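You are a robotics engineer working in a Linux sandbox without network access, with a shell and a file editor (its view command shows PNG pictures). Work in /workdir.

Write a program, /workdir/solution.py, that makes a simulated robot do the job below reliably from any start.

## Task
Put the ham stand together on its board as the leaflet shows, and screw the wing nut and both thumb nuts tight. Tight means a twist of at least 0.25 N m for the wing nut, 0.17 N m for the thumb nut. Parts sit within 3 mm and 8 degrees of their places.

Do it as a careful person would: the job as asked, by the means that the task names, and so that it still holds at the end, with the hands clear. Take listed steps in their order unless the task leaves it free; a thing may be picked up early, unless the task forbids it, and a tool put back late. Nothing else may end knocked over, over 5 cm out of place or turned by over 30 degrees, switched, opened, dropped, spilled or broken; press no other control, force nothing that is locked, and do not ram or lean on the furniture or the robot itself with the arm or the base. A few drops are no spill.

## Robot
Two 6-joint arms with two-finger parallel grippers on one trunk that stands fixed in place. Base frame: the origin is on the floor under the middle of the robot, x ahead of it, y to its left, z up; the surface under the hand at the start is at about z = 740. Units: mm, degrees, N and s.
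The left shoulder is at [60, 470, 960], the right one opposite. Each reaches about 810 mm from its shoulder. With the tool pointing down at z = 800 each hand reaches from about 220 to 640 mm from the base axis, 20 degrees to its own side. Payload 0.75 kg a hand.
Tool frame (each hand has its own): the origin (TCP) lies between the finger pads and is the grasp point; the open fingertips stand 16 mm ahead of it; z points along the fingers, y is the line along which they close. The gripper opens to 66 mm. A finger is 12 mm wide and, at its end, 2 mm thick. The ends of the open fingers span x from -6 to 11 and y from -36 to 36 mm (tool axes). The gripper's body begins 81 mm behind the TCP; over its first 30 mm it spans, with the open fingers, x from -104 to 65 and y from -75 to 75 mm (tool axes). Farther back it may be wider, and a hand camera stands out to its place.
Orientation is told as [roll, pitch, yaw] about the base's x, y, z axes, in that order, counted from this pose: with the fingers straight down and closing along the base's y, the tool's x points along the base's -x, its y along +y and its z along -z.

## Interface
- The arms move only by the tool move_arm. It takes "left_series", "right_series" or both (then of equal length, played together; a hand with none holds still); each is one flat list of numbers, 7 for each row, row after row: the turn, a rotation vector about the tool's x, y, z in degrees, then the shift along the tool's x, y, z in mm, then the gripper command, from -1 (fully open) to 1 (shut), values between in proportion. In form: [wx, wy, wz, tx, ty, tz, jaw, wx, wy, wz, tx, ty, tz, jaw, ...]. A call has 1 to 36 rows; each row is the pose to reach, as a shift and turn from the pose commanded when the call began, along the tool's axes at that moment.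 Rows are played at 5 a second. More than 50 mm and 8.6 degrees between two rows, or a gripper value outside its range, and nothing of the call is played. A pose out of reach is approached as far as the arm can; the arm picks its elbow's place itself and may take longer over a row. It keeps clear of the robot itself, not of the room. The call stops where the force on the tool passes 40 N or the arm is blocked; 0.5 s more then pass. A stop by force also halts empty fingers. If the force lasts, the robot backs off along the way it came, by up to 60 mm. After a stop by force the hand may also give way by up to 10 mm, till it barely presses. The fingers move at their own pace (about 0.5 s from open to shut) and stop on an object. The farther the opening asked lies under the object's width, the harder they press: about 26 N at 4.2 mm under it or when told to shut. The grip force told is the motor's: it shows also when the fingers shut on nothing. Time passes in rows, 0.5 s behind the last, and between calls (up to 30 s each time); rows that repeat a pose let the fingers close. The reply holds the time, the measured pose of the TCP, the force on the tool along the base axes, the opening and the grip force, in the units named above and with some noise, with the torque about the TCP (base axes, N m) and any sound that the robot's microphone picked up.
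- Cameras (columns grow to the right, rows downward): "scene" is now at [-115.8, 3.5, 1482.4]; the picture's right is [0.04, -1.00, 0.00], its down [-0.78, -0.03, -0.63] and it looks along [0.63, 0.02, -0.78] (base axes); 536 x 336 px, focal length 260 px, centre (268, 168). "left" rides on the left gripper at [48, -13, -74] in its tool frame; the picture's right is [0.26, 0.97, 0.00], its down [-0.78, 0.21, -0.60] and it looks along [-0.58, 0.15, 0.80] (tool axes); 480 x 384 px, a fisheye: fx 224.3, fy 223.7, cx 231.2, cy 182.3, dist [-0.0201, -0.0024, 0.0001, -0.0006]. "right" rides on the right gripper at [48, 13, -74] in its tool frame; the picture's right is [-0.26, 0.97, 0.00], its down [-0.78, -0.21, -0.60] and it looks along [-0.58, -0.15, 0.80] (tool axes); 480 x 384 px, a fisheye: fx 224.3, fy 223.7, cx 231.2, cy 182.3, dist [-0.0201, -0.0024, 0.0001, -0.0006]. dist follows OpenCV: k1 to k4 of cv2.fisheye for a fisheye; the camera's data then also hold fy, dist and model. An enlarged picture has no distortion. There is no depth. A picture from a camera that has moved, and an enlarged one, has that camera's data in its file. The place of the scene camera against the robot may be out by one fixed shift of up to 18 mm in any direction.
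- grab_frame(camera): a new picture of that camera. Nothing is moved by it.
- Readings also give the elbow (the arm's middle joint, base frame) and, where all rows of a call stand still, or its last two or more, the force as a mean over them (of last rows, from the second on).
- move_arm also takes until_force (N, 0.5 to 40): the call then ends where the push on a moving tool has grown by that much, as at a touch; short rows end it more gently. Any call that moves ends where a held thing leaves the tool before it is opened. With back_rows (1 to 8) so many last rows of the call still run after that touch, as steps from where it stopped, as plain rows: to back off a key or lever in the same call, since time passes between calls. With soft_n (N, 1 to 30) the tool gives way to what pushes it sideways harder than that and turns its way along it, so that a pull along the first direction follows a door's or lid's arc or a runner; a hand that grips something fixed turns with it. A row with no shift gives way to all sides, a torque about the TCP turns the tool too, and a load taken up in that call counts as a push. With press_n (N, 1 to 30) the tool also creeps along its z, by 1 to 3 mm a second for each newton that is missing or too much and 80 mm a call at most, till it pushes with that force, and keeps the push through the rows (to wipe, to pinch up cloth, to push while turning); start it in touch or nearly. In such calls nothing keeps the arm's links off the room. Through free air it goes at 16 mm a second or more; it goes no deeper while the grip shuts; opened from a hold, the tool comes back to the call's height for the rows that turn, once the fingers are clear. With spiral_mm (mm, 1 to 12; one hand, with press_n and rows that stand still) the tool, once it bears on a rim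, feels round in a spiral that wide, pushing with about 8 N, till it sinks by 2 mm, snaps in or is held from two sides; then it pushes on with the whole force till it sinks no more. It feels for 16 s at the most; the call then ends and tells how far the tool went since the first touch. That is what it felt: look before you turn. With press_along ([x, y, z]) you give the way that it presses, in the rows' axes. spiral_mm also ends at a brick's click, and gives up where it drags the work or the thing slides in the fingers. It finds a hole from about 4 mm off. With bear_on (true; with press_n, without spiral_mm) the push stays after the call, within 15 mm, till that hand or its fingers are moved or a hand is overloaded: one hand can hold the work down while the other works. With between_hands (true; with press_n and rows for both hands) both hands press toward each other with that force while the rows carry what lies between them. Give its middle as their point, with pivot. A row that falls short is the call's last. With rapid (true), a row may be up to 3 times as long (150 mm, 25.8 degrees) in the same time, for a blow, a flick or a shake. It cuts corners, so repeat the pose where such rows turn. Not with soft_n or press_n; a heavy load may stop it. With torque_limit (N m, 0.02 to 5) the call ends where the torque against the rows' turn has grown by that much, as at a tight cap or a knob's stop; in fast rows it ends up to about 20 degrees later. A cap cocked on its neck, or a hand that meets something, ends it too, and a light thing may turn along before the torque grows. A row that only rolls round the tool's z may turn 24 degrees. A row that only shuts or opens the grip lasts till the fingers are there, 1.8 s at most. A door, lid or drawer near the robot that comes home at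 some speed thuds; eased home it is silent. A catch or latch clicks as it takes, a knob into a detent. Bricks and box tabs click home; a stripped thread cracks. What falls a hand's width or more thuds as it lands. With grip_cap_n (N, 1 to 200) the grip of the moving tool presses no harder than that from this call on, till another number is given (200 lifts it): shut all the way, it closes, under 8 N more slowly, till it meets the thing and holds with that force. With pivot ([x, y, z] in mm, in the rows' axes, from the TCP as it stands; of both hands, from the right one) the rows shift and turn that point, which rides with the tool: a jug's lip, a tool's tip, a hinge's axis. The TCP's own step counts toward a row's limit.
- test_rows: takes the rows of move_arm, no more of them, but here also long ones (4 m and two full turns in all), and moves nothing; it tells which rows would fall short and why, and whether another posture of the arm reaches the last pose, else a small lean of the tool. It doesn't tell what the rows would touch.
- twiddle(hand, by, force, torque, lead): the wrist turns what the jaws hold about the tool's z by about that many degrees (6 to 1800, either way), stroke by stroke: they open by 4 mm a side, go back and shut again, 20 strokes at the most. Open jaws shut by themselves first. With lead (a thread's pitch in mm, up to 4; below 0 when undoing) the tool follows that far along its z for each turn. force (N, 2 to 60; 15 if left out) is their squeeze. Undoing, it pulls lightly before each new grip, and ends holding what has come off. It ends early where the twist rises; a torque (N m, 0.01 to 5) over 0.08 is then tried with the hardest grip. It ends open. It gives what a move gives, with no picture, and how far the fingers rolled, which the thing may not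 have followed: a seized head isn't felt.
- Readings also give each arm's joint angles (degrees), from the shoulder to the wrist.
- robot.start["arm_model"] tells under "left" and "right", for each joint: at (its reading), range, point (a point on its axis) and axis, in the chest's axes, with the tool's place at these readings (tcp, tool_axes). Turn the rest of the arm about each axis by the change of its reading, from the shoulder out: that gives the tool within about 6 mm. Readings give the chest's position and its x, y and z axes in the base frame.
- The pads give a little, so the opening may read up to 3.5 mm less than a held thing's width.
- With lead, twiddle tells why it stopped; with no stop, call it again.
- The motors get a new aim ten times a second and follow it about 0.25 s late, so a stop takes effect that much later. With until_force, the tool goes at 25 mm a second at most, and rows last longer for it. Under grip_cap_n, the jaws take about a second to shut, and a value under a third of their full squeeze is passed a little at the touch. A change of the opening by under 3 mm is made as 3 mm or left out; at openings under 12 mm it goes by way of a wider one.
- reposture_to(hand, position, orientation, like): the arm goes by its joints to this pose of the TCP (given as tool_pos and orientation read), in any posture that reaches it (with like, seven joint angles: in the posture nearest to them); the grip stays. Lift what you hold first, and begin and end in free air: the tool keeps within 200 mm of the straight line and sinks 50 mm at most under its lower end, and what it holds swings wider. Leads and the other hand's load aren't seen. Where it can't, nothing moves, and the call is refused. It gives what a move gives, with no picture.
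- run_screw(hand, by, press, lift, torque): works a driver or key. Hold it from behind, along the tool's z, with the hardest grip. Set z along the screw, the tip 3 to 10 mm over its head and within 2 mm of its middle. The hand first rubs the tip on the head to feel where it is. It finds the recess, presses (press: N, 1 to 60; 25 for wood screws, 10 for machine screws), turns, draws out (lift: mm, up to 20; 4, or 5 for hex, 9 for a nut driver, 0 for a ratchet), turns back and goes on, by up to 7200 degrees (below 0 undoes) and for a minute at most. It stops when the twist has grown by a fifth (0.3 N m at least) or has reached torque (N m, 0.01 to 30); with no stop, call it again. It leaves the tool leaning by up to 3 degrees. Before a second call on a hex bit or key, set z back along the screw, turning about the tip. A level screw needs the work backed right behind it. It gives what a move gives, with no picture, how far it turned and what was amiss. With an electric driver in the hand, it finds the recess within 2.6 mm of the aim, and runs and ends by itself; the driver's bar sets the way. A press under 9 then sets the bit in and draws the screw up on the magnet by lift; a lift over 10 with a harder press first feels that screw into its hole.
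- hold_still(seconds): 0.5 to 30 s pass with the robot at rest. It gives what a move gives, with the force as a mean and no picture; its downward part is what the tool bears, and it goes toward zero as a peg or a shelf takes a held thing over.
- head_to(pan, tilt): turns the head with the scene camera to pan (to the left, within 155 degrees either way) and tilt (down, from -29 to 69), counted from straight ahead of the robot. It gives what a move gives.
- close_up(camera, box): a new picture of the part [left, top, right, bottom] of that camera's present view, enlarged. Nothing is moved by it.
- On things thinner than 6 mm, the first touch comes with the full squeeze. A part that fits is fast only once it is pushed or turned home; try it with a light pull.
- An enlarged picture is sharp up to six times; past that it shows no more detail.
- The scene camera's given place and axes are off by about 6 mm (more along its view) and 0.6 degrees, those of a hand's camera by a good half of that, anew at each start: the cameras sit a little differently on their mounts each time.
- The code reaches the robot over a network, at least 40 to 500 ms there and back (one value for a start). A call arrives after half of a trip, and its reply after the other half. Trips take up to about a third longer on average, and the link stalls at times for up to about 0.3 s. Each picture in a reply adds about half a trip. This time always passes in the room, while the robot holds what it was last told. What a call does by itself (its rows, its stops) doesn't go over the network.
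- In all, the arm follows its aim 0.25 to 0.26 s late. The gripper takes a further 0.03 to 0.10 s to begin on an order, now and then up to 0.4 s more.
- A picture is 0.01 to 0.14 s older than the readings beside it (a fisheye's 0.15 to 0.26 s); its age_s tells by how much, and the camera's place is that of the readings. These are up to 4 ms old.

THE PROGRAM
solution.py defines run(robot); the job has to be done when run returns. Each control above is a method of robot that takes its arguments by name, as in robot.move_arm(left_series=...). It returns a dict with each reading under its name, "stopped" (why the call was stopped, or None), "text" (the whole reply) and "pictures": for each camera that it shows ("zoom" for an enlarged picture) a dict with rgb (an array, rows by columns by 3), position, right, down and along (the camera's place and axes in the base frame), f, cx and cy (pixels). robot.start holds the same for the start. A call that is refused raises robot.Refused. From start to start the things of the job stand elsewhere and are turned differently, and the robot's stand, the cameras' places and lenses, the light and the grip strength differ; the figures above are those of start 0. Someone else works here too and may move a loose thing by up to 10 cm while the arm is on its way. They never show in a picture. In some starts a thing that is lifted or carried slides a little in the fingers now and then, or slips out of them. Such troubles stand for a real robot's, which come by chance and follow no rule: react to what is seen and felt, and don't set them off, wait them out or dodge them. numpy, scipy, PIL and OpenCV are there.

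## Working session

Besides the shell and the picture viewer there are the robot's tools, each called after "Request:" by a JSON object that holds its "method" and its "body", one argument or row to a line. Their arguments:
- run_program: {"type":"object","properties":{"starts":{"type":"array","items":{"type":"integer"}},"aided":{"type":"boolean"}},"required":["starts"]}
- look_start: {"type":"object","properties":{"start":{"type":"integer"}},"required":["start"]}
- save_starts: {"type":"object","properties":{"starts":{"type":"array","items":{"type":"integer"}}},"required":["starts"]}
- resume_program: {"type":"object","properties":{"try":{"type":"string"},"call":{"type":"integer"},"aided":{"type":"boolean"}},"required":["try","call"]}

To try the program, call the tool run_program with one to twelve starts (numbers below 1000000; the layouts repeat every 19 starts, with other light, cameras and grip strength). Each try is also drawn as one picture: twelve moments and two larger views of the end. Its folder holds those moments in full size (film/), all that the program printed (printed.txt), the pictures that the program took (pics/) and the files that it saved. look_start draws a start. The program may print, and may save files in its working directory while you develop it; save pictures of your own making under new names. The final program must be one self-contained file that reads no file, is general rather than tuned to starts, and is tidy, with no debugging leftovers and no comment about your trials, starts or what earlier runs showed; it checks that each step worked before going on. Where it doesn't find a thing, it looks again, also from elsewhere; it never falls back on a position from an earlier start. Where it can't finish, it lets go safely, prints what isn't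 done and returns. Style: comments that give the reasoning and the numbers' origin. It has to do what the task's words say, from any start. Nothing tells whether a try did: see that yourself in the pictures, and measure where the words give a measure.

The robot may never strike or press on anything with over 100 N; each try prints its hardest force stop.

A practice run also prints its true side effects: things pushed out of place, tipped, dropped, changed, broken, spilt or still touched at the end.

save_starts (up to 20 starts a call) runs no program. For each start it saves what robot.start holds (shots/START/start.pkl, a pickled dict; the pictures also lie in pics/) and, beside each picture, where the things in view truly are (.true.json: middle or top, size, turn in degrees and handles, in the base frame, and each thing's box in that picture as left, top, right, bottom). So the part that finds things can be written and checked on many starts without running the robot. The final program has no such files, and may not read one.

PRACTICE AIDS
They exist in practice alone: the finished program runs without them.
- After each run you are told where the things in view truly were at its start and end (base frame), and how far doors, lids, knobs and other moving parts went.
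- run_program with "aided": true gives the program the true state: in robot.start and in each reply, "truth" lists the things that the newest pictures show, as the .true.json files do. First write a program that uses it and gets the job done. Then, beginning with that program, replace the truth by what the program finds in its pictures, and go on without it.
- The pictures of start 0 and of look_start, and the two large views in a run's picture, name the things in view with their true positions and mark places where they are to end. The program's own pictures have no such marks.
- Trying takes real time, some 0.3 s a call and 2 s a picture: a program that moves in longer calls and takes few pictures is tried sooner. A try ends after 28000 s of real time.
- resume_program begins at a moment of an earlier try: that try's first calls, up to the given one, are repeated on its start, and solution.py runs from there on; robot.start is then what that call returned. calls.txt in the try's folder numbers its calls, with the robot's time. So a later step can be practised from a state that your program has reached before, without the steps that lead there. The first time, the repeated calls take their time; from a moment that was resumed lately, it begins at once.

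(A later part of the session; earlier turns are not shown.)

```bash
cd /workdir/dev; sed -n 1,330p i_job.py
```

```text
# ---------------------------------------------------------------------------
# The job
# ---------------------------------------------------------------------------
WRIST_SWING = 120   # degrees either way; beyond, the gripper's bracket comes under the forearm


class Job:
    def __init__(self, robot):
        self.robot, self.belief = robot, Belief()
        self.hands = [Hand(robot, self.belief, side) for side in ("left", "right")]
        self.table = Table(self.belief)
        self.layout = Layout(self.table, self.hands)
        self.eyes = Eyes(robot, self.table, self.hands)
        self.oriented = False
        self.stand = [self.table.board]     # the board and what is on it so far
        self.slack = None                   # the newest of those parts, until it is down or tight
        self.turns = collections.Counter()  # how far each nut has been screwed on
        self.hops = collections.Counter()   # how often each part has been moved about
        self.refits = collections.Counter() # how often each was taken again to get it down
        self.misses = collections.Counter() # how often a hand didn't see a part where it was expected
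        self.sought = set()                 # parts that the hands have looked for
        self.ready = set()                  # parts that can go to their seats from where they lie

    # --- Getting about ---
    def other(self, hand):
        return self.hands[hand is self.hands[0]]

    def room(self, hand):
        load = carry(hand.held.value, points_on_shape(hand.held.shape, 12)) if hand.held else None
        bodies = self.layout.bodies(hand.held) + self.other(hand).bodies()
        return Room(hand, bodies, max(hand.width, 0 if hand.shut else hand.opening), load)

    def travel(self, hand, goal):
        target = joint_angles(hand.shoulder, goal)
        for lift in (0, 45):    # out of a tight place the way may lead straight up
            if lift:
                hand.lift(lift)
            room = self.room(hand)
            for margin, scatter in ((18, 0), (15, 60), (6, 0), (6, 100)) if room.gaps(target).min() > 0 else ():
                way = room.route(hand.true_q, target, margin, scatter)
                if way:
                    note("travel", hand.side, goal[:3, 3].round(), "via", len(way) - 2, margin, level=2)  # DEV
                    return hand.follow(way)
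        raise Trouble(f"the {hand.side} hand finds no free way")

    def park(self, hand):
        """Out of the other hand's way and of the scene camera's view."""
        goal = pose((250, 560 * hand.sign, 1100), DOWN)
        if gap(hand.T, goal)[0] > 50:
            self.travel(hand, goal)

    # --- Finding ---
    def get_bearings(self):
        table = self.table
        unknown = Shape()
        unknown.box((150, 900), (-700, 700), (TABLE_Z, TABLE_Z + ROD_TOP + 10))     # all that the table may hold
        table.clutter = [Body(np.eye(4), unknown)]
        view, tints = self.take_stock()
        if not table.board.found:
            self.search(table.board)
        for hand in self.hands:
            self.introduce(hand)
        table.map_ground(view, tints)
        note("ground", table.edge, "board", table.board.T[:3, 3].round(1), yaw_of(table.board.T) / DEG)  # DEV
        self.layout.plan_board()
        self.oriented = True

    def take_stock(self):
        """With the hands out of the way, check every thing and find those that have moved."""
        table = self.table
        for hand in self.hands:
            self.park(hand)
        view = self.eyes.survey()
        tints = table.tints(view)
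        loose = [t for t in table.things if t.parent is None]
        for thing in loose:
            if thing.found and not self.eyes.look_at(self.eyes, thing):
                thing.found = False
        lost = [t for t in loose if not t.found]
        for thing in lost:
            if thing.kind.is_small:             # the leaflet's print could pass for it
                table.map_ground(view, tints)
            if self.misses[thing] % 3 < 2:      # if the hand keeps missing what the head finds, let it search
                self.eyes.find(self.eyes, view, thing, tints)
            note("found", thing.name, thing.found, thing.T[:3, 3].round(), level=2)  # DEV
        table.map_ground(view, tints)
        if lost:
            self.ready.clear()
        if table.board in lost and self.oriented and len(self.stand) == 1:
            self.layout.plan_board()
        return view, tints

    def search(self, thing):
        """Go over the table with the hands' cameras, beginning where the thing was last seen."""
        points = [np.array([x, y, TABLE_Z]) for x in (290, 500) for y in range(-500, 501, 200)]
        for point in sorted(points, key=lambda p: norm(p - thing.T[:3, 3])):
            hand = self.layout.nearest_hand(pose(point))
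            self.park(self.other(hand))
            goal = vantage(self.room(hand), point, 260)
            if goal is not None:
                self.travel(hand, goal)
                for view in self.eyes.zoom(hand, point, max(150, thing.kind.radius)):
                    if self.eyes.find(hand, view, thing, self.table.tints(view)):
                        note("searched", thing.name, thing.T[:3, 3].round())  # DEV
                        return
        raise Trouble(f"the {thing.name} is nowhere to be seen")

    def introduce(self, hand):
        """Let a hand learn its camera's mount and, from the board, its joints' errors.
        The first looks are from the board's side, where its edges stand well apart."""
        board = self.table.board
        end = min((-110, 90), key=lambda x: norm(carry(board.T, (x, 0, 0)) - hand.shoulder))
        for x, distance, bearing in ((RING_X, 280, 0), (end, 240, 35), (end, 240, -35)):
            point = carry(board.T, (x, 0, BOARD_TOP))
            goal = vantage(self.room(hand), point, distance, bearing * hand.sign)
            if goal is not None:
                self.travel(hand, goal)
                self.eyes.learn_mount(hand)
                self.eyes.insist(self.eyes.zoom(hand, point, 170), self.stand, hand.mistrust, (0, 0.4), good=0.8)
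        hand.trusted = True
        self.park(hand)

    def draw_near(self, thing):
        """Bring the nearest hand's camera over a thing. Returns that hand."""
        hand = self.layout.nearest_hand(thing.T)
        goal = vantage(self.room(hand), thing.middle, 150)
        if goal is not None:
            self.travel(hand, goal)
        return hand

    # --- Taking and setting down ---
    def close_in(self, hand, thing, grip, look):
        """Bring the open fingers about a thing, guided by look(), and shut them."""
        def behold():
            if not look():
                self.misses[thing] += 1
                thing.found = thing in self.stand
                raise Trouble(f"the {thing.name} is out of sight")

        hand.shunned.append(grip.onto(thing.T))     # until the grip has worked
        hand.opening = grip.opening
        self.travel(hand, shifted(grip.onto(thing.T), UP * (grip.rise + LOOK_HEIGHT)))
        behold()
        hand.arrive(shifted(grip.onto(thing.T), UP * grip.rise), 10, tolerance=2.5, tries=2)
        for tolerance in (1.4, 1.7, 2.0, 2.5, 3.5):
            behold()
            if hand.miss(grip.onto(thing.T)) < tolerance:
                break
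            hand.arrive(grip.onto(thing.T), grip.rise, tolerance=1.2, tries=3)
        else:
            raise Trouble(f"the hand doesn't get to the {thing.name}")
        note("grasp", thing.name, "miss", carry(inv(hand.T) @ grip.onto(thing.T), grip.contact) - grip.contact, gap(hand.T, grip.onto(thing.T))[1], level=2)  # DEV
        hand.grip()
        note("width", hand.width, "of", grip.width, STATE.reply[hand.side + "_finger_force"], level=2)  # DEV
        if not -5 < hand.width - grip.width < 2.5:
            raise Trouble(f"the grip on the {thing.name} failed")
        hand.shunned.pop()

    def take(self, thing, transfer):
        """Get hold of a thing with the hand and the grip of this Transfer."""
        hand, grip = transfer.hand, transfer.grip
        self.close_in(hand, thing, grip, lambda: self.eyes.look_at(hand, thing))
        # The jaws centre the thing and square it up; along the pads it stays where it was.
        contact = pose(grip.contact)
        off = inv(hand.T @ contact) @ thing.T @ grip.pose @ contact
        off = pose(off[:3, 3] * (1, 0, 1), rot(rotvec(off) * (0, 1, 0)))
        thing.put(contact @ off @ inv(grip.pose @ contact), np.zeros(6), hand)
        thing.loosen(np.r_[1.0, 0.4, 1.0, np.radians([1.2, 1.5, 1.2])], contact)
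        hand.held, hand.transfer = thing, transfer

    def fetch(self, thing, transfer):
        hand = transfer.hand
        note("fetch", thing.name, hand.side, "lean", transfer.grip.lean, "w", transfer.grip.width, "cost", round(transfer.cost, 1), thing.T[:3, 3].round(), "to", transfer.target[:3, 3].round())  # DEV
        self.park(self.other(hand))
        self.take(thing, transfer)
        self.ready.discard(thing)
        if transfer.to_seat:    # of the ways that it can lie on its seat, the planned one now counts as unturned
            turn = -yaw_of(inv(self.layout.seat_pose(thing, planned=True)) @ transfer.target)
            thing.turn(turn)
            transfer.turn(turn)
        thing.origin = thing.T
        hand.lift(35)
        self.check_load(hand)

    def check_load(self, hand, views=None):
        """See how the held thing lies; it can slide along the pads and turn between them."""
        thing, contact = hand.held, pose(hand.transfer.grip.contact)
        still, loose = np.array([(0.5, 0.03, 0.5, 0.1, 0.8, 0.2), (4, 0.3, 4, 3, 7, 3)]) * np.repeat((1, DEG), 3)

        def allow(guess):
            sigma, slide, turn = guess
            thing.value = contact @ pose(R=rot((0, turn * DEG, 0))) @ inv(contact) @ thing.value @ flat(z=slide)
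            thing.loosen(sigma, contact)

        slides = [s for s in (0, -12, 12, -24, 24, -36, 36) if abs(s) < thing.kind.height / 2]
        guesses = [(still, 0, 0)] + [(loose, slide, turn) for turn in (0, -18, 18) for slide in slides]
        if not self.eyes.insist(views or self.eyes.zoom(hand, self.eyes.outline(thing), 18), [thing], allow, guesses):
            raise Trouble(f"the {thing.name} isn't in the hand as it should be")
        note("in hand", carry(hand.held.value, (0, 0, 0)).round(1), round(hand.width, 1), level=3)  # DEV

    def let_go(self, hand, parent=None):
        hand.relax()    # or the push would drive the fingertips into the ground
        thing, hand.held = hand.held, None
        thing.ride(parent)
        thing.loosen(spread(1.0, 1.0, 1.0, 1.5 * bool(thing.kind.period)))
        hand.release()
        if abs(hand.T[2, 1]) > 0.5:     # one finger lies under the thing and would tip it over
            hand.glide(hand.T @ pose(UP * -20), 8.0)
        hand.lift(max(hand.transfer.grip.rise, self.eyes.outline(thing)[:, 2].max() - hand.T[2, 3] + FINGERTIP) + 15)

    def set_down(self, hand):
        thing, target = hand.held, hand.transfer.target

        def tool_at(height):
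            return shifted(target, UP * height) @ inv(thing.value)

        self.travel(hand, tool_at(35))
        with contextlib.suppress(Trouble):      # unseen, it can still be set down by feel
            self.check_load(hand)
        hand.arrive(tool_at(10), 12, tolerance=3, tries=2)
        hand.touch_down(thing.T[2, 3] - target[2, 3])
        self.let_go(hand)
        thing.put(hand.transfer.rest, np.zeros(6))
        thing.jostle(6, 0.4, 0.2, 4)
        if not self.eyes.look_at(hand, thing):
            raise Trouble(f"the {thing.name} isn't where it was put")

    def drag_board(self):
        board, layout = self.table.board, self.layout
        pair = layout.plan_drag()
        if pair is None:
            raise Trouble("the board can't be taken")
        note("drag", [(t.grip.lean, round(float(t.cost), 1)) for t in pair], layout.way[0][:3, 3].round(), yaw_of(layout.way[0]) / DEG)  # DEV
        for transfer in pair:
            hand, grip = transfer.hand, transfer.grip
            self.close_in(hand, board, grip, lambda: self.look_at_stand(hand, carry(board.T @ grip.pose, grip.contact), 80))
        holds = {hand: inv(board.T) @ hand.T for hand in self.hands}
        poses = [between(board.T, layout.way[0], share) for share in np.linspace(0, 1, 17)[1:]]
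        try:
            play_together({hand: hand.aims_along([hand.joints_for(T @ hold) for T in poses])
                           for hand, hold in holds.items()}, 16.0)
            layout.way.pop(0)
        except Stopped:
            pass    # a pin got away: what is left of this leg is done with a new grip
        # The board now lies where the two grips have got to.
        was, now = (np.array([T[:3, 3] for T in ends]) for ends in (holds.values(), [h.T for h in self.hands]))
        turn = flat(yaw=np.arctan2(*(now[1] - now[0])[1::-1]) - np.arctan2(*(was[1] - was[0])[1::-1]))
        board.value = shifted(turn, np.r_[(now - carry(turn, was)).mean(0)[:2], TABLE_Z])
        board.loosen(spread(7, 0.2, 0.05, 2))
        for transfer in pair:
            hand = transfer.hand
            hand.glide(hand.T)      # ease the pull off before letting go
            hand.release()
        for transfer in pair:
            transfer.hand.lift(35)
            self.look_at_stand(transfer.hand, carry(board.T @ transfer.grip.pose, transfer.grip.contact), 120)
        self.look_at_stand(self.eyes, board.T[:3, 3], 230)
        if not layout.way:      # the board has left room behind it
            self.take_stock()
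        note("dragged", board.T[:3, 3], yaw_of(board.T) / DEG)  # DEV

    # --- Putting parts on the stand ---
    def look_at_stand(self, source, point, radius):
        return self.see_stand(self.eyes.zoom(source, point, radius))

    def see_stand(self, views):
        """The board slides under a light touch, with all that is on it, and the parts shift in their play."""
        def allow(share):
            self.table.board.loosen(spread(5, 0.2, 0.05, 2) * share ** 2)
            for thing in self.stand[1:]:
                thing.loosen(self.layout.seats[thing].play * share)

        return self.eyes.insist(views, self.stand, allow, (0.2, 1.0))

    def watch(self, hand):
        """See the held part against its seat, from the hand and from the head."""
        thing = hand.held
        entry = self.layout.seats[thing].entry
        points = np.vstack([self.eyes.outline(thing), carry(self.layout.seat_pose(thing), np.outer([entry, min(0, entry - 50)], UP))])
        near, far = self.eyes.zoom(hand, points, 35), self.eyes.zoom(self.eyes, points, 20)
        stand_shows = any([self.see_stand(near), self.see_stand(far)])
        self.check_load(hand, near + far)
        if not stand_shows:
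            raise Trouble("the stand is out of sight")

    def tool_for(self, thing, height):
        return self.layout.seat_pose(thing) @ pose(UP * height) @ inv(thing.value)

    def line_up(self, hand, aside):
        """Bring the held part to rest 3 mm over its pins, true to about half of what their taper catches."""
        thing = hand.held
        entry, tolerance = self.layout.seats[thing].entry, 0.7 if thing.kind in THREADS else 1.0
        for attempt in range(7):
            self.watch(hand)
            goal = shifted(self.tool_for(thing, entry + 3), aside)
            note("line up", thing.name, self.layout.offset(thing)[:3, 3] - UP * entry, "miss", round(hand.miss(goal), 2), "doubt", thing.doubt(self.layout.seats[thing].base, thing.T[:3, 3]), level=2)  # DEV
            if hand.miss(goal) < tolerance + 0.1 * attempt:
                return
            hand.arrive(goal, HOVER - 3, tolerance=0.8 * tolerance)

    def bring(self, hand):
        """Carry the held part over its seat."""
        thing = hand.held
        seat = self.layout.seats[thing]
        if thing.kind in THREADS:       # wound back, for a whole first stroke
            seat.T = seat.T @ flat(yaw=joint_angles(hand.shoulder, self.tool_for(thing, seat.entry))[5] + WRIST_SWING * DEG)
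        if thing.kind in (ARM, BAR):    # these hide their seats from the hand's camera: look from beside first
            self.travel(hand, self.tool_for(thing, seat.entry + HOVER + 10) @ pose((0, -60 * hand.sign, 0)))
            self.watch(hand)
        self.travel(hand, self.tool_for(thing, seat.entry + HOVER))

    def enter(self, hand):
        """Get the held part onto its pins. If it lands on their tips, try a little to each side."""
        thing, layout = hand.held, self.layout
        entry = layout.seats[thing].entry
        for aside in [(0, 0, 0)] * 2 + ring_of(1.4, 0)[::2]:
            self.line_up(hand, aside)
            hand.sink(layout.height(thing) - entry + 8, 3.0)
            note("entered", thing.name, layout.offset(thing)[:3, 3], "of", entry, hand.upthrust, level=2)  # DEV
            self.watch(hand)
            if layout.height(thing) < entry - 2.5:
                return
            hand.lift(HOVER)
        raise Trouble(f"the {thing.name} doesn't go on")

    def lower(self, hand):
        """Slide the held part down to its seat, or a nut to its thread. A pin's tip catches in the
        hole when the part is pushed aside; it comes free when the hand eases off."""
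```

```bash
cd /workdir/dev; sed -n 331,660p i_job.py
```

```text
        thing, layout = hand.held, self.layout
        rest = THREADS[thing.kind].length if thing.kind in THREADS else 0.0
        for _ in range(8):
            if layout.height(thing) < rest + 12:
                break
            try:
                hand.glide(self.tool_for(thing, max(rest + 7, layout.height(thing) - 60)), 5.0, until_force=8)
            except Stopped:
                hand.relax()
                hand.lift(4)
            self.watch(hand)
            note("lowered", thing.name, layout.offset(thing)[:3, 3], rotvec(layout.offset(thing)) / DEG, hand.upthrust, level=2)  # DEV
        for attempt in range(3):
            if attempt:
                hand.relax()
                hand.lift(4)
                if not layout.is_on_pins(thing):
                    hand.lift(HOVER)
                    self.enter(hand)
            hand.touch_down(np.clip(layout.height(thing) - rest, 0, 12))
            self.watch(hand)
            note("down", thing.name, layout.offset(thing)[:3, 3], rotvec(layout.offset(thing)) / DEG, hand.upthrust, level=2)  # DEV
            if layout.height(thing) < rest + LEEWAY:    # a last bit it slides by itself, once the hand is off
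                return

    def fit(self, hand):
        """Put the held part on its seat and let go of it."""
        thing, layout = hand.held, self.layout
        if not layout.is_on_pins(thing):
            self.bring(hand)
            self.enter(hand)
        try:
            self.lower(hand)
            if thing.kind in THREADS:       # half a turn under the push takes the thread
                hand.roll(180, 8.0, pivot=thing.value[0, 3], torque_limit=0.15)
        except Trouble:     # on its pins a part must not be carried off: it is let go and looked at
            if layout.height(thing) > layout.seats[thing].entry - 2:
                raise
        self.stand.append(thing)
        self.slack = thing
        self.let_go(hand, layout.seats[thing].base)
        if not any([self.inspect(source, thing) for source in (hand, self.eyes)]):
            raise Trouble(f"the {thing.name} doesn't show on its seat")
        note("fitted", thing.name, layout.offset(thing)[:3, 3], rotvec(layout.offset(thing)) / DEG)  # DEV

    def finish(self, thing):
        """The newest part on the stand is down, or is a nut to be screwed on, or has to be taken again.
        One that is on its pins and has been pushed down more than once may look a little higher."""
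        layout = self.layout
        on_pins = layout.is_on_pins(thing) or self.turns[thing] > 1
        if on_pins and thing.kind in THREADS:
            self.shake()
            return self.tighten(thing)
        if on_pins and layout.standoff(thing) < LEEWAY + 1.5 * self.refits[thing]:
            self.slack = None
            return self.shake()
        transfer = layout.plan_step(thing, thing.T, turning=False)
        if transfer is None or self.refits[thing] > 3:
            raise Trouble(f"the {thing.name} doesn't go down")
        note("refit", thing.name, on_pins, layout.standoff(thing), transfer.hand.side, transfer.grip.lean)  # DEV
        self.park(self.other(transfer.hand))
        self.take(thing, transfer)
        self.refits[thing] += 1
        self.stand.remove(thing)
        self.slack = None
        if not on_pins:
            transfer.hand.lift(max(5.0, layout.seats[thing].entry + HOVER - layout.height(thing)))

    def inspect(self, source, thing):
        """Whether a part shows on the stand: where it is believed to be, on its seat, or askew on that."""
        def allow(sigma):
            if sigma:
                self.layout.settle(thing)
                thing.loosen(spread(*sigma))

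        views = self.eyes.zoom(source, self.eyes.outline(thing), 35)
        self.see_stand(views)
        return self.eyes.insist(views, [thing], allow, (None, (0.5, 2, 1, 0), (0.5, 10, 1, 0), (5, 6, 6, 0)), good=0.76)

    def shake(self):
        """After a push on the stand, all its parts lie somewhere in their play."""
        height = self.slack and np.clip(self.layout.height(self.slack), 0, self.layout.seats[self.slack].entry)
        for thing in self.stand[1:]:
            self.layout.settle(thing, height if thing is self.slack else 0.0)
        if self.slack:
            self.slack.loosen(spread(0, 1.0, 0, 10 * bool(self.slack.kind.period)))
        self.table.board.loosen(spread(1.0, 0, 0, 0.3))

    # --- Screwing the nuts down ---
    def turning_pose(self, hand, nut):
        """The tool about the nut and wound back, the fingertips 6 mm over the nut's seat: they clear
        that, and reach the nut all the way down. The wings lie between the fingers."""
        T = self.layout.seat_pose(nut) @ flat(z=6 + FINGERTIP, yaw=yaw_of(self.layout.offset(nut))) @ pose(R=DOWN)
        wound = joint_angles(hand.shoulder, T)[5] + WRIST_SWING * DEG
        return T @ flat(yaw=-wound + (wound % nut.kind.period if nut.kind.period else 0)) @ flat(-THREADS[nut.kind].pad_x)

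    def wind_back(self, hand, nut):
        """Open the jaws, turn them back, and bring them true to the nut as it is seen."""
        hand.relax()
        hand.release()
        for attempt in range(4):
            goal = self.turning_pose(hand, nut)
            off, turn = goal[:3, 3] - hand.T[:3, 3], (hand.joints_for(goal)[5] - hand.q[5]) / DEG
            note("wound", self.layout.offset(nut)[:3, 3], "yoke", yaw_of(self.layout.offset(self.table.yoke)) / DEG, "hand", -off @ goal[:3, :3], round(turn), level=2)  # DEV
            if attempt and norm(off) < 2.0 and abs(turn) < 6:
                return
            if abs(turn) > 6:   # the rolling shakes the joints loose, so they follow even a small shift
                hand.roll(turn, shift=off)
            else:
                hand.arrive(goal, 6, tolerance=1.2)
                hand.relax()
            if not self.look_at_stand(hand, nut.middle, 55):
                raise Trouble(f"the {nut.name} is out of sight")

    def stroke(self, hand, nut, slow):
        """Turn the nut until the wrist is at its end or the twist rises; True on the latter.
        A quick stroke overshoots its limit, so that is set low."""
        thread, start = THREADS[nut.kind], hand.q[5]
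        pace = 3.0 if slow else 8.0 if thread.pad_x else 23.0
        hand.grip()
        if self.layout.height(nut) > thread.length - 0.5:   # the thread may not have taken yet
            hand.sink(3, 3.0)
        met = hand.roll(min(WRIST_SWING - start / DEG, 30 * pace), pace, pivot=thread.pad_x,
                        torque_limit=thread.torque if slow else 0.12)
        turned = hand.q[5] - start
        self.turns[nut] += turned / (2 * np.pi)
        nut.value = nut.value @ flat(z=-thread.pitch * turned / (2 * np.pi), yaw=-turned)
        self.shake()
        return met

    def tighten(self, nut):
        hand, thread, rise = self.layout.nearest_hand(nut.T), THREADS[nut.kind], nut.kind.height + 15
        hand.opening = thread.opening
        self.travel(hand, shifted(self.turning_pose(hand, nut), UP * rise))
        self.look_at_stand(hand, nut.middle, 55)
        hand.arrive(self.turning_pose(hand, nut), rise, tolerance=1.2)
        slow, due = False, thread.length / thread.pitch
        for _ in range(22):     # twice what the thread's length takes
            self.wind_back(hand, nut)
            met = self.stroke(hand, nut, slow)
            # A weak grip may slip on the seated nut just short of the limit, still well over the task's torque.
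            if slow and (met or self.turns[nut] > due + 2 and self.layout.height(nut) < 2.5):
                break
            slow = met
        else:
            raise Trouble(f"the {nut.name} doesn't get tight")
        hand.relax()
        hand.release()
        hand.lift(rise)
        self.inspect(hand, nut)
        note("tight", nut.name, met, self.turns[nut], self.layout.offset(nut)[:3, 3], "yoke", yaw_of(self.layout.offset(self.table.yoke)) / DEG)  # DEV
        if self.layout.height(nut) > 2.5 and self.turns[nut] < 0.6 * due:
            raise Trouble(f"the {nut.name} binds above its seat")
        self.slack = None
        self.shake()

    def square_up(self):
        """Tightening twists the yoke to the end of its play, which carries the nuts some 3 mm
        aside. A pinch on the bar, with the jaws square to the board, turns it back."""
        yoke, bar = self.table.yoke, self.table.bar
        for _ in range(2):
            twist = yaw_of(inv(self.layout.seat_pose(yoke, planned=True)) @ yoke.T)
            note("twist", twist / DEG)  # DEV
            choices = grips([(0, 0, 7)], np.subtract(ACROSS, twist / DEG), 20, SLIGHT, 4.5, 24)
            transfer = plan_transfer(self.hands, bar.shape, choices, bar.T, [bar.T], 0, self.layout.bodies(bar))
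            if abs(twist) < 2 * DEG or transfer is None:
                return
            hand = transfer.hand
            self.close_in(hand, bar, transfer.grip, lambda: self.look_at_stand(hand, bar.middle, 70))
            hand.relax()
            hand.release()
            hand.lift(transfer.grip.rise + 20)
            yoke.value = yoke.value @ flat(yaw=-twist)
            self.shake()
            self.look_at_stand(hand, bar.middle, 70)

    # --- The order of work ---
    @property
    def waiting(self):
        return [t for t in self.layout.seats if t not in self.stand]

    def advance(self):
        """Do the next thing that is to be done."""
        if not self.oriented:
            return self.get_bearings()
        for hand in self.hands:
            if hand.held:
                return self.fit(hand) if hand.transfer.to_seat else self.set_down(hand)
            if not hand.trusted:
                return self.introduce(hand)
        if self.slack:
            return self.finish(self.slack)
        for thing in self.waiting:      # what isn't found could be in the way
            if not thing.found and (thing is self.waiting[0] or thing not in self.sought):
                self.sought.add(thing)
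                return self.search(thing)
        if self.layout.way:
            return self.move_board()
        # Once the yoke is up, an arm can hardly reach across the stand: the last parts are passed over before.
        for thing in self.waiting if self.waiting[0] is self.table.yoke else self.waiting[:1]:
            transfer = thing.found and thing not in self.ready and self.plan_detour(thing)
            if transfer:
                self.hops[thing] += 1
                return self.fetch(thing, transfer)
        thing = self.waiting[0]
        transfer = self.layout.plan_step(thing, thing.T)
        if transfer is None and thing in self.ready:    # things have shifted since it was judged
            return self.ready.clear()
        if transfer is None:
            self.eyes.look_at(self.draw_near(thing), thing)     # from close by it may prove to lie otherwise
            raise Trouble(f"no hand can take the {thing.name} to its place")
        self.fetch(thing, transfer)

    def move_board(self):
        layout = self.layout
        for thing in self.waiting:
            if thing.found and layout.is_swept(thing, thing.T):
                transfer = layout.plan_move(thing, layout.spots(thing, [layout.nearest_hand(thing.T)]))
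                return self.fetch(thing, transfer) if transfer else layout.plan_board(fixed=thing)
        self.drag_board()

    def plan_detour(self, thing):
        """A Transfer to a handier place, if the part can't well go to its seat from where it lies."""
        layout = self.layout
        step = None if layout.is_on_board(thing) else layout.plan_step(thing, thing.T)
        if (step is None or step.cost > AWKWARD + 3) and self.hops[thing] < 6:
            hop = layout.plan_hop(thing)
            if hop and (step is None or hop.cost < step.cost - 2):
                return hop
        if step:
            self.ready.add(thing)
        return None

    def get_clear(self):
        """Ease off, let go of all but a carried part, and rise a little."""
        for hand in self.hands:
            hand.relax()
            if hand.held and hand.width < hand.transfer.grip.width - 6:     # it has slipped out
                self.lose(hand.held)
                hand.held = None
            if hand.shut and not hand.held:
                hand.release()
            if hand.T[2, 3] < 1060:
                hand.lift(30)

    def recover(self):
        """After a trouble: get clear, and see how things stand."""
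        self.get_clear()
        for hand in self.hands:
            if hand.held:
                transfer = hand.transfer
                transfer.troubles += 1
                if transfer.troubles == 2 and hand.held.kind is not YOKE:   # begin anew, with another grip
                    transfer.send_back(hand.held)
                    hand.shunned.append(transfer.grip.onto(transfer.target))
                    hand.trusted = False
        if self.oriented:
            self.take_stock()
            last = self.stand[-1]
            if len(self.stand) > 1 and not (self.inspect(self.eyes, last) or self.inspect(self.draw_near(last), last)):
                self.lose(self.stand.pop())
                self.slack = None

    def lose(self, thing):
        thing.put(thing.T, np.zeros(6))
        thing.found = False
        self.turns[thing] = 0

    def withdraw(self):
        """Put back what a hand still holds, and take both hands away."""
        for hand in self.hands:
            for attempt in range(3):
                with contextlib.suppress(Trouble, self.robot.Refused):
                    if attempt or hand.shut:
                        self.get_clear()
                    if hand.held:
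                        hand.transfer.send_back(hand.held)
                        self.set_down(hand)
                    self.park(hand)
                    break

    def report(self):
        """Hold each part against the task's measures, as far as the head's camera can tell."""
        faults = [f"the {thing.name} isn't on the stand" for thing in self.waiting]
        for thing in self.stand[1:]:
            if thing is self.slack:
                faults.append(f"the {thing.name} isn't {'tight' if thing.kind in THREADS else 'down'}")
            elif thing.kind not in THREADS:     # the other nuts were felt to be tight
                seen = self.inspect(self.eyes, thing)
                mm, degrees = gap(self.layout.offset(thing), np.eye(4))
                note("report", thing.name, seen, self.layout.offset(thing)[:3, 3], degrees)  # DEV
                if not seen or mm > 3 or degrees > 8:
                    faults.append(f"the {thing.name} doesn't show in its place")
        print("Not done: " + "; ".join(faults) if faults else "The ham stand is put together and its nuts are tight.")


def run(robot):
    job = Job(robot)
    troubles, troubled = collections.Counter(), False     # counted by how far the job had got
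    while (job.waiting or job.slack) and max(troubles.values(), default=0) < 6:
        try:
            if troubled:
                job.recover()
            troubled = False
            job.advance()
            progress(job)  # DEV
        except (Trouble, robot.Refused) as trouble:
            print("Trouble:", trouble)
            note("TROUBLE", trouble, [f.name for f in traceback.extract_tb(trouble.__traceback__)[2:6]])  # DEV
            troubles[len(job.stand), job.slack] += 1
            troubled = True
            checkpoint(f"t{STATE.calls}", job)  # DEV
            if troubles[len(job.stand), job.slack] >= 3: break  # DEV
    if not (job.waiting or job.slack):
        with contextlib.suppress(Trouble, robot.Refused):
            job.square_up()
    truth(job)  # DEV
    job.withdraw()
    job.report()
```

```bash
cd /workdir/dev; cat z_dev.py script.py s_fall.py build.py lg.sh tr.sh mv.py dry.sh res.sh
```

```text
# ======================= development harness (not in the final program) =======================
import pickle, time, traceback, glob, os, types
np.set_printoptions(precision=2, suppress=True, linewidth=200)
STATE = types.SimpleNamespace(calls=0, time=0.0, n=0, t0=time.time(), robot=None, reply=None, base=0, tape=None)


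def note(*args, level=1):
    text = " ".join(f"{a:.2f}" if isinstance(a, (float, np.floating)) else str(a) for a in args)
    with open("log.txt", "a") as f:
        f.write(f"{STATE.calls:4d} {STATE.time:6.1f} {time.time() - STATE.t0:5.0f} {'  ' * level}{text}\n")
    if level == 0:
        print(text)


def record(eyes, views, things, sightings, support, was, before):
    if not views:
        return
    STATE.n += 1
    ims, sources = [], []
    for view in views:
        source = next((h.side for h in eyes.hands if h.camera is view.camera), "scene")
        im = np.clip(view.rgb, 0, 255).astype(np.uint8)[..., ::-1].copy()
        im = cv2.resize(im, None, fx=1.5, fy=1.5, interpolation=cv2.INTER_CUBIC)
        for s in sightings:
            if s.view is view:
                s.linearise()
                for (u, v), k in zip(s.uv, s.matched):
                    cv2.circle(im, (int(((u + .5) * 1.5 - .5) * 16), int(((v + .5) * 1.5 - .5) * 16)), 16, (255, 255, 0) if k > .5 else (255, 0, 255), -1, cv2.LINE_AA, 4)
        cv2.putText(im, f"{STATE.n} {source} {things[0].name} {support:.2f}", (5, 20), 0, .7, (255, 255, 255), 2)
        ims.append(im); sources.append(source)
    h = max(i.shape[0] for i in ims)
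    cv2.imwrite(f"v{STATE.n:03d}.jpg", np.hstack([np.pad(i, ((0, h - i.shape[0]), (0, 0), (0, 0))) for i in ims]), [cv2.IMWRITE_JPEG_QUALITY, 85])
    after = eyes.belief.save()
    rel = lambda: [inv(views[0].camera.T) @ t.T for t in things]
    b = rel(); eyes.belief.restore(before); a = rel(); eyes.belief.restore(after)
    note(f"v{STATE.n}", "+".join(sources), f"{support:.2f}", " ".join(f"{s.thing.name}:{len(s.points)}:{s.matched.mean():.2f}" for s in sightings),
         "moved", np.array(gap(a[0], b[0])), level=3)


class Logged:
    def __init__(self, robot):
        self._robot, self.start, self.Refused = robot, robot.start, robot.Refused

    def __getattr__(self, name):
        def call(**kw):
            r = getattr(self._robot, name)(**kw)
            STATE.calls += 1
            if STATE.tape is not None:
                keep = dict(r)
                keep["pictures"] = {k: dict(p, rgb=cv2.imencode(".png", p["rgb"])[1]) for k, p in (r.get("pictures") or {}).items()} if name in ("close_up", "grab_frame") else {}
                pickle.dump((name, kw, keep), STATE.tape); STATE.tape.flush()
            if "time" in r:
                STATE.time, STATE.reply = r["time"], r
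            if r.get("truth"):
                STATE.truth = r["truth"]
            if r.get("stopped"):
                note("STOPPED", name, r["stopped"])
            return r
        return call


def _globals():
    g = {}
    for k, v in globals().items():
        if isinstance(v, (type, Kind)) and (not k.startswith("_") or k == "_Job") and (isinstance(v, Kind) or v.__module__ == _Job.__module__):
            g[k.lstrip("_")] = v
            if isinstance(v, Kind):
                g[k + ".shape"] = v.shape
    return g


def checkpoint(name, obj):
    ids = {id(v): k for k, v in _globals().items()}

    class P(pickle.Pickler):
        def persistent_id(self, o):
            return "robot" if isinstance(o, Logged) else ids.get(id(o))

        def reducer_override(self, o):
            if type(o).__name__ in ids.values() and not isinstance(o, type):
                d = dict(o.__dict__)
                if isinstance(o, View):
                    d["responses"], d["rgb"] = {}, None
                return object.__new__, (type(o),), d
            return NotImplemented
    with open(f"ck_{name}.pkl", "wb") as f:
        P(f).dump((STATE.calls, obj))
    note("checkpoint", name, STATE.calls)


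def restore(path, robot):
    g = _globals()

    class U(pickle.Unpickler):
        def persistent_load(self, k):
            return robot if k == "robot" else g[k]
    STATE.calls, obj = U(open(path, "rb")).load()
    return obj


def truth(job):
    """True poses of the parts in the board's axes (aided runs)."""
    r = job.robot.grab_frame(camera="scene")
    ts = r.get("truth") or []
    b = next((t for t in ts if "board" in t["name"]), None)
    if b:
        B = flat(*b["centre"][:2], TABLE_Z, b["yaw"] * DEG)
        note("TRUTH board", b["centre"], b["yaw"])
        for t in ts:
            p = carry(inv(B), t["centre"])
            if t is not b and abs(p[1]) < 75 and abs(p[0]) < 220:
                note("TRUTH", t["name"], p.round(1), round(wrap(t.get("yaw", 0) - b["yaw"], 180), 1), {k: v for k, v in t.items() if k not in ("name", "centre", "yaw", "box", "size", "top")})


_run, _Job = run, Job


def progress(job):
    n = len(job.stand), job.slack, job.oriented
    if n != getattr(STATE, "seen", None):
        STATE.seen = n
        truth(job); checkpoint(f"s{len(job.stand)}{'a' if job.slack else ''}", job)


def run(robot):
    robot = STATE.robot = Logged(robot)
    try:
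        script(robot)
    except Exception:
        note(traceback.format_exc()); print(' | '.join(l.strip() for l in traceback.format_exc().splitlines() if 'File' in l or ':' in l)[-400:])
    note("end", STATE.calls, "calls", STATE.time, "s", round(time.time() - STATE.t0), "real", level=0)


def resumed(robot, name):
    """The checkpoint of that name whose readings match the robot's."""
    best = None
    for path in glob.glob(f"/workdir/runs/{name}"):
        job = restore(path, robot)
        d = sum(norm(h.reading[:3, 3] - robot.start[h.side + "_tool_pos"]) for h in job.hands)
        if best is None or d < best[0]: best = d, path
    note("resumed", best)
    STATE.job = restore(best[1], robot)
    return STATE.job


def tape(robot):
    STATE.tape = open("tape.pkl", "wb")
    pickle.dump(dict(robot.start), STATE.tape)


def script(robot):
    _run(robot)


def true_of(job, thing):
    ts = [t for t in job.robot.grab_frame(camera="scene").get("truth") or [] if thing.name in t["name"] and "tray" not in t["name"]]
    t = min(ts, key=lambda t: norm(thing.T[:3, 3] - t["centre"]), default=None)
    return (t["centre"], t.get("yaw"), t.get("tilt")) if t else None


def topple(job, thing, tilt, rng):
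    L = job.layout
    hand = L.nearest_hand(thing.T)
    job.fetch(thing, L.plan_grip(hand, thing, thing.T))
    load = carry(thing.value, points_on_shape(thing.shape, 12))
    room = Room(hand, L.bodies(thing) + job.other(hand).bodies(), hand.opening, load)
    for z in range(10, 130, 6):
        for _ in range(80):
            p = thing.origin[:3, 3] + rng.normal(0, 55, 3)
            p[2] = job.table.ground(p[None])[0]
            T = flat(*p, rng.uniform(0, 7)) @ thing.kind.resting(np.multiply(tilt, rng.choice([-1, 1])))
            tool = shifted(T, UP * z) @ inv(thing.value)
            q = joint_angles(hand.shoulder, tool)
            if joint_margin(q) > 4 * DEG and p[0] > job.table.edge + 90 and abs(p[1]) < 520 and room.gaps(q).min() > 7 and L.is_free(thing, T):
                job.travel(hand, tool)
                hand.release()
                hand.glide(hand.T @ pose(UP * -30), 8.0)
                hand.held = None
                job.lose(thing)
                return z
    job.set_down(hand)


def script(robot):
    job = Job(robot)
    rng = np.random.default_rng(int(abs(robot.start["left_tool_pos"][1]) * 10))
    for _ in range(12):
        try:
            if job.oriented and not job.layout.way:
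                break
            job.advance()
        except Trouble as e:
            note("TROUBLE", e); job.recover()
    t = job.table
    for thing, tilt in ((t.bar, (80, 0, 0)), (t.yoke, (0, 60, 0)), (t.upright, [(70, 0, 0), (0, 70, 0)][rng.integers(2)]), (t.wing_nut, (85, 0, 0)),
                        (t.nuts[0], (85, 0, 0)), (t.cradle, (48, 0, 0))):
        try:
            z = topple(job, thing, tilt, rng)
        except (Trouble, AttributeError) as e:
            note("NO TOPPLE", thing.name, e, level=0); job.recover()
            for h in job.hands:
                if h.held: h.transfer.send_back(h.held); job.set_down(h)
            continue
        if z is None:
            note("NO ROOM", thing.name, level=0); continue
        troubled, events = True, []
        for attempt in range(4):
            try:
                if troubled:
                    job.recover()
                    checkpoint(f"f{STATE.calls}", job)
                    events.append(f"true {true_of(job, thing)}")
                troubled = False
                held = [h for h in job.hands if h.held]
                if held:
                    job.set_down(held[0])
                if not thing.found:
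                    events.append("search"); job.search(thing)
                events.append(f"seen {carry(thing.T, UP * thing.kind.height / 2).round()} {tilt_of(thing.T) / DEG:.0f}")
                if is_fallen(thing.T):
                    tr = job.layout.plan_hop(thing)
                    if tr is None:
                        job.eyes.look_at(job.draw_near(thing), thing)
                        raise Trouble("no plan")
                    job.fetch(thing, tr)
                    job.set_down(tr.hand)
                    events.append(f"righted {tr.grip.lean}")
                break
            except (Trouble, robot.Refused) as e:
                note("TROUBLE", e); events.append(f"T:{str(e)[:40]}"); troubled = True
        if troubled:
            job.recover()
        for h in job.hands:
            job.park(h)
        note("RESULT", thing.name, "z", z, " | ".join(events), "END", true_of(job, thing))
import sys,glob,re
mode=sys.argv[1] if len(sys.argv)>1 else 'dev'
s=''.join(open(f).read() for f in sorted(glob.glob('/workdir/dev/[a-k]_*.py')))
if mode=='final':
    s=''.join(l for l in s.splitlines(True) if not l.rstrip().endswith('# DEV'))
else:
    s+=open('/workdir/dev/z_dev.py').read()+open(sys.argv[2] if len(sys.argv)>2 else '/workdir/dev/script.py').read()
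compile(s,'solution.py','exec')
open('/workdir/solution.py','w').write(s);print(mode,len(s.splitlines()),'lines')
import symtable,builtins
def walk(t):
    yield t
    for c in t.get_children(): yield from walk(c)
top=symtable.symtable(s,'s','exec'); have={x.get_name() for x in top.get_symbols() if x.is_assigned() or x.is_imported() or x.is_namespace()}|set(dir(builtins))
used={x.get_name() for t in walk(top) for x in t.get_symbols() if x.is_referenced() and x.is_global()}
print('UNDEFINED',used-have) if used-have else 0
if mode=='final': print('unused',{n for n in have-used-set(dir(builtins))})
import re
attrs=set(re.findall(r'(?:self|job|hand|layout|eyes|table|belief)\.([a-z_]+)\(',s)); defs=set(re.findall(r'def ([a-z_]+)',s))
print('no def for',attrs-defs) if attrs-defs else 0
#!/bin/bash
# lg.sh run from-pattern [exclude] : compact log
awk -v p="$2" 'f||$0~p{f=1;print}' /workdir/runs/$1/log.txt | grep -E '^ *[0-9]+ +[0-9.]+ +[0-9]+ ' | grep -Ev "${3:-@@@}" | sed -E "s/^ *([0-9]+) +[0-9.]+ +[0-9]+ +/\1 /; s/\[ +/[/g; s/ +/ /g; s/ \]/]/g; s/'(name|centre|yaw|tilt|foot_top_z)': //g; s/\.0([],])/\1/g; s/ None$//" | cut -c1-${W:-150}
#!/bin/bash
# tr.sh run n before after [exclude]: log around the n-th TROUBLE
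W=${W:-160} /workdir/dev/lg.sh $1 '^ ' "${5:-in hand|TRUTH|checkpoint}" | sed -E 's/STOPPED move_arm stopped in/ST/; s/; the commanded.*//; s/ moved / m/' > /tmp/lg.txt
n=$(grep -n TROUBLE /tmp/lg.txt | sed -n "$2p" | cut -d: -f1); sed -n "$((n-$3)),$((n+$4))p" /tmp/lg.txt
# mv.py height run:n,n,n run:n,n ... -> /tmp/m.jpg, one row per argument
import sys,cv2,numpy as np
H=int(sys.argv[1]);r=[]
for a in sys.argv[2:]:
    run,ns=a.split(':');ims=[cv2.imread(f'/workdir/runs/{run}/v{int(n):03d}.jpg') for n in ns.split(',')]
    r.append(np.hstack([cv2.resize(i,(int(i.shape[1]*H/i.shape[0]),H),interpolation=cv2.INTER_AREA) for i in ims]))
W=max(x.shape[1] for x in r);cv2.imwrite('/tmp/m.jpg',np.vstack([np.pad(x,((0,0),(0,W-x.shape[1]),(0,0))) for x in r]),[1,92])
#!/bin/bash
cd /workdir/dev; s=$1; shift; a=(); b=(); for n in "$@"; do if [ ${#a[@]} -le ${#b[@]} ]; then a+=($n); else b+=($n); fi; done
python3 t13.py $s ${a[@]} > /tmp/a.txt 2>&1 & sleep 1; python3 t13.py $s ${b[@]} > /tmp/b.txt 2>&1; wait
cat /tmp/a.txt /tmp/b.txt | sort -n | sed 's/\. / /g; s/\.\]/]/g; s/ 740\]/]/g; s/  */ /g; s/\[ /[/g' | cut -c1-330
#!/bin/bash
# res.sh 'run-glob/ck_name.pkl' : dev build that resumes from that checkpoint
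sed "s#RUNS#$1#" /workdir/dev/x1.py > /tmp/x1.py; python3 /workdir/dev/build.py dev /tmp/x1.py
```

```bash
cd /workdir; for s in 4 6 8; do echo == $s; W=170 dev/lg.sh 035_start$s 'RESULT clamp' 'in hand|TRUTH|checkpoint|travel' | awk '/RESULT yoke/{print;exit} {print}' | tail -32; done
```

```text
== 4
257 v132 right 0.65 yoke:152:0.65 moved [2.51 0.65]
257 v133 right 0.74 yoke:148:0.74 moved [2.82 2.65]
257 TROUBLE no plan
269 v134 scene 0.94 board:425:0.94 moved [0.01 0.02]
270 v135 scene 0.97 tray:73:0.97 moved [0.18 0.2]
271 v136 scene 1.00 tray:60:1.00 moved [0.07 0.02]
272 v137 scene 0.95 upright:182:0.95 moved [0.19 0.02]
273 v138 scene 0.98 arm:227:0.98 moved [0.1 0.01]
274 v139 scene 0.97 dish:134:0.97 moved [0.24 0.01]
275 v140 scene 0.84 cradle:227:0.84 moved [0.02 0.03]
276 v141 scene 0.57 yoke:129:0.57 moved [1.59 0.5]
276 v142 scene 0.70 yoke:134:0.70 moved [5.45 3.82]
277 v143 scene 0.92 clamp bar:87:0.92 moved [0.23 0.09]
278 v144 scene 0.81 wing nut:70:0.81 moved [0.02 0.11]
279 v145 scene 0.90 thumb nut:51:0.90 moved [0.38 0.38]
280 v146 scene 0.96 thumb nut:52:0.96 moved [0.3 0.3]
283 v147 right 0.66 yoke:201:0.66 moved [4.5 1.43]
283 v148 right 0.65 yoke:202:0.65 moved [4.47 1.55]
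283 TROUBLE no plan
295 v149 scene 0.94 board:425:0.94 moved [0.01 0.02]
296 v150 scene 0.98 tray:73:0.98 moved [0.08 0.09]
297 v151 scene 1.00 tray:60:1.00 moved [0.06 0.04]
298 v152 scene 0.96 upright:181:0.96 moved [0.16 0.01]
299 v153 scene 0.98 arm:227:0.98 moved [0.1 0.01]
300 v154 scene 0.97 dish:134:0.97 moved [0.22 0.01]
301 v155 scene 0.84 cradle:227:0.84 moved [0.03 0.02]
302 v156 scene 0.72 yoke:135:0.72 moved [0.6 1.02]
303 v157 scene 0.92 clamp bar:87:0.92 moved [0.2 0.01]
304 v158 scene 0.87 wing nut:67:0.87 moved [0.09 0.19]
305 v159 scene 0.93 thumb nut:60:0.93 moved [0.38 0.15]
306 v160 scene 0.96 thumb nut:58:0.96 moved [0.28 0.23]
307 RESULT yoke z 10 true ([457, -181, 766], -139, 90) | seen [463. -184. 755.] 90 | T:something is in the way | true ([456, -181, 766], -139, 90) | seen [458. -183. 759.
== 6
259 v123 scene 0.95 board:424:0.95 moved [0.02 0.02]
260 v124 scene 1.00 tray:62:1.00 moved [0.07 0.01]
261 v125 scene 0.99 tray:72:0.99 moved [0.05 0.04]
262 v126 scene 0.96 upright:207:0.96 moved [0.04 0.01]
263 v127 scene 0.98 arm:251:0.98 moved [0.08 0.01]
264 v128 scene 0.96 dish:149:0.96 moved [0.3 0.01]
265 v129 scene 0.80 cradle:293:0.80 moved [0.23 0.07]
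266 v130 scene 0.77 yoke:197:0.77 moved [0.22 0.14]
267 v131 scene 0.78 clamp bar:119:0.78 moved [0.08 0.16]
268 v132 scene 0.79 wing nut:74:0.79 moved [0.03 0.08]
269 v133 scene 0.85 thumb nut:67:0.85 moved [0.22 0.07]
270 v134 scene 0.90 thumb nut:68:0.90 moved [0.27 0.04]
271 fetch yoke right lean 34 w 11 cost 10.70 [316. -213. 756.] to [310. -225. 746.]
273 v135 right 0.70 yoke:209:0.70 moved [0.85 0.2]
273 v136 right 0.70 yoke:209:0.70 moved [1.2 1.32]
274 arrive right [1.1 -0.6 1.1] 0.21 3.20
275 v137 right 0.70 yoke:208:0.70 moved [0.24 0.16]
275 v138 right 0.72 yoke:208:0.72 moved [0.92 1.43]
276 TROUBLE something is in the way
288 v139 scene 0.96 board:424:0.96 moved [0.01 0.02]
289 v140 scene 0.99 tray:62:0.99 moved [0.05 0.05]
290 v141 scene 0.99 tray:72:0.99 moved [0.12 0.06]
291 v142 scene 0.96 upright:207:0.96 moved [0.05 0.]
292 v143 scene 0.99 arm:251:0.99 moved [0.07 0.01]
293 v144 scene 0.96 dish:149:0.96 moved [0.26 0.01]
294 v145 scene 0.79 cradle:285:0.79 moved [0.19 0.04]
295 v146 scene 0.80 yoke:197:0.80 moved [0.33 0.15]
296 v147 scene 0.79 clamp bar:119:0.79 moved [0.08 0.16]
297 v148 scene 0.80 wing nut:74:0.80 moved [0.02 0.07]
298 v149 scene 0.83 thumb nut:67:0.83 moved [0.29 0.07]
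299 v150 scene 0.88 thumb nut:68:0.88 moved [0.3 0.03]
300 RESULT yoke z 10 true None | seen [366. -211. 753.] 93 | T:something is in the way | true None | seen [367. -212. 753.] 93 | T:something is in the way | true None | s
== 8
278 v124 scene 0.99 tray:52:0.99 moved [0.08 0.03]
279 v125 scene 0.95 upright:177:0.95 moved [0.15 0.02]
280 v126 scene 0.98 arm:217:0.98 moved [0.16 0.01]
281 v127 scene 0.97 dish:130:0.97 moved [0.23 0.]
282 v128 scene 0.59 cradle:228:0.59 moved [1.17 0.04]
282 v129 scene 0.80 cradle:226:0.80 moved [2.25 0.48]
283 v130 scene 0.62 yoke:160:0.62 moved [0.79 0.42]
283 v131 scene 0.74 yoke:159:0.74 moved [2.27 0.25]
284 v132 scene 0.88 clamp bar:97:0.88 moved [0.26 0.29]
285 v133 scene 0.88 wing nut:67:0.88 moved [0.01 0.03]
286 v134 scene 0.81 thumb nut:59:0.81 moved [0.18 0.06]
287 v135 scene 0.87 thumb nut:52:0.87 moved [0.17 0.12]
288 fetch yoke right lean -34 w 11 cost 7.90 [392. -230. 757.] to [385. -270. 746.]
290 v136 right 0.88 yoke:256:0.88 moved [1.57 0.31]
291 arrive right [2. -1.9 3.] 0.11 2.60
292 arrive right [-0.5 -0.1 -0.5] 0.16 2.50
293 v137 right 0.89 yoke:191:0.89 moved [0.22 0.07]
294 TROUBLE something is in the way
306 v138 scene 0.95 board:426:0.95 moved [0.01 0.02]
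307 v139 scene 0.98 tray:64:0.98 moved [0.54 0.38]
308 v140 scene 0.99 tray:52:0.99 moved [0.08 0.02]
309 v141 scene 0.95 upright:177:0.95 moved [0.14 0.03]
310 v142 scene 0.98 arm:218:0.98 moved [0.14 0.01]
311 v143 scene 0.97 dish:130:0.97 moved [0.21 0.01]
312 v144 scene 0.79 cradle:216:0.79 moved [1.01 0.12]
313 v145 scene 0.65 yoke:161:0.65 moved [0.78 0.43]
313 v146 scene 0.77 yoke:160:0.77 moved [2.35 0.27]
314 v147 scene 0.87 clamp bar:96:0.87 moved [0.24 0.32]
315 v148 scene 0.89 wing nut:67:0.89 moved [0.01 0.08]
316 v149 scene 0.81 thumb nut:59:0.81 moved [0.18 0.07]
317 v150 scene 0.89 thumb nut:52:0.89 moved [0.14 0.11]
318 RESULT yoke z 10 true ([435, -256, 756], 93, 93) | seen [435. -260. 753.] 93 | T:something is in the way | true ([435, -256, 756], 93, 93) | seen [434. -260. 754.] 93
```

```bash
cd /workdir; python3 dev/mv.py 420 035_start6:90,91 035_start8:92,106 035_start4:81,82
```

```text
(no output)
```

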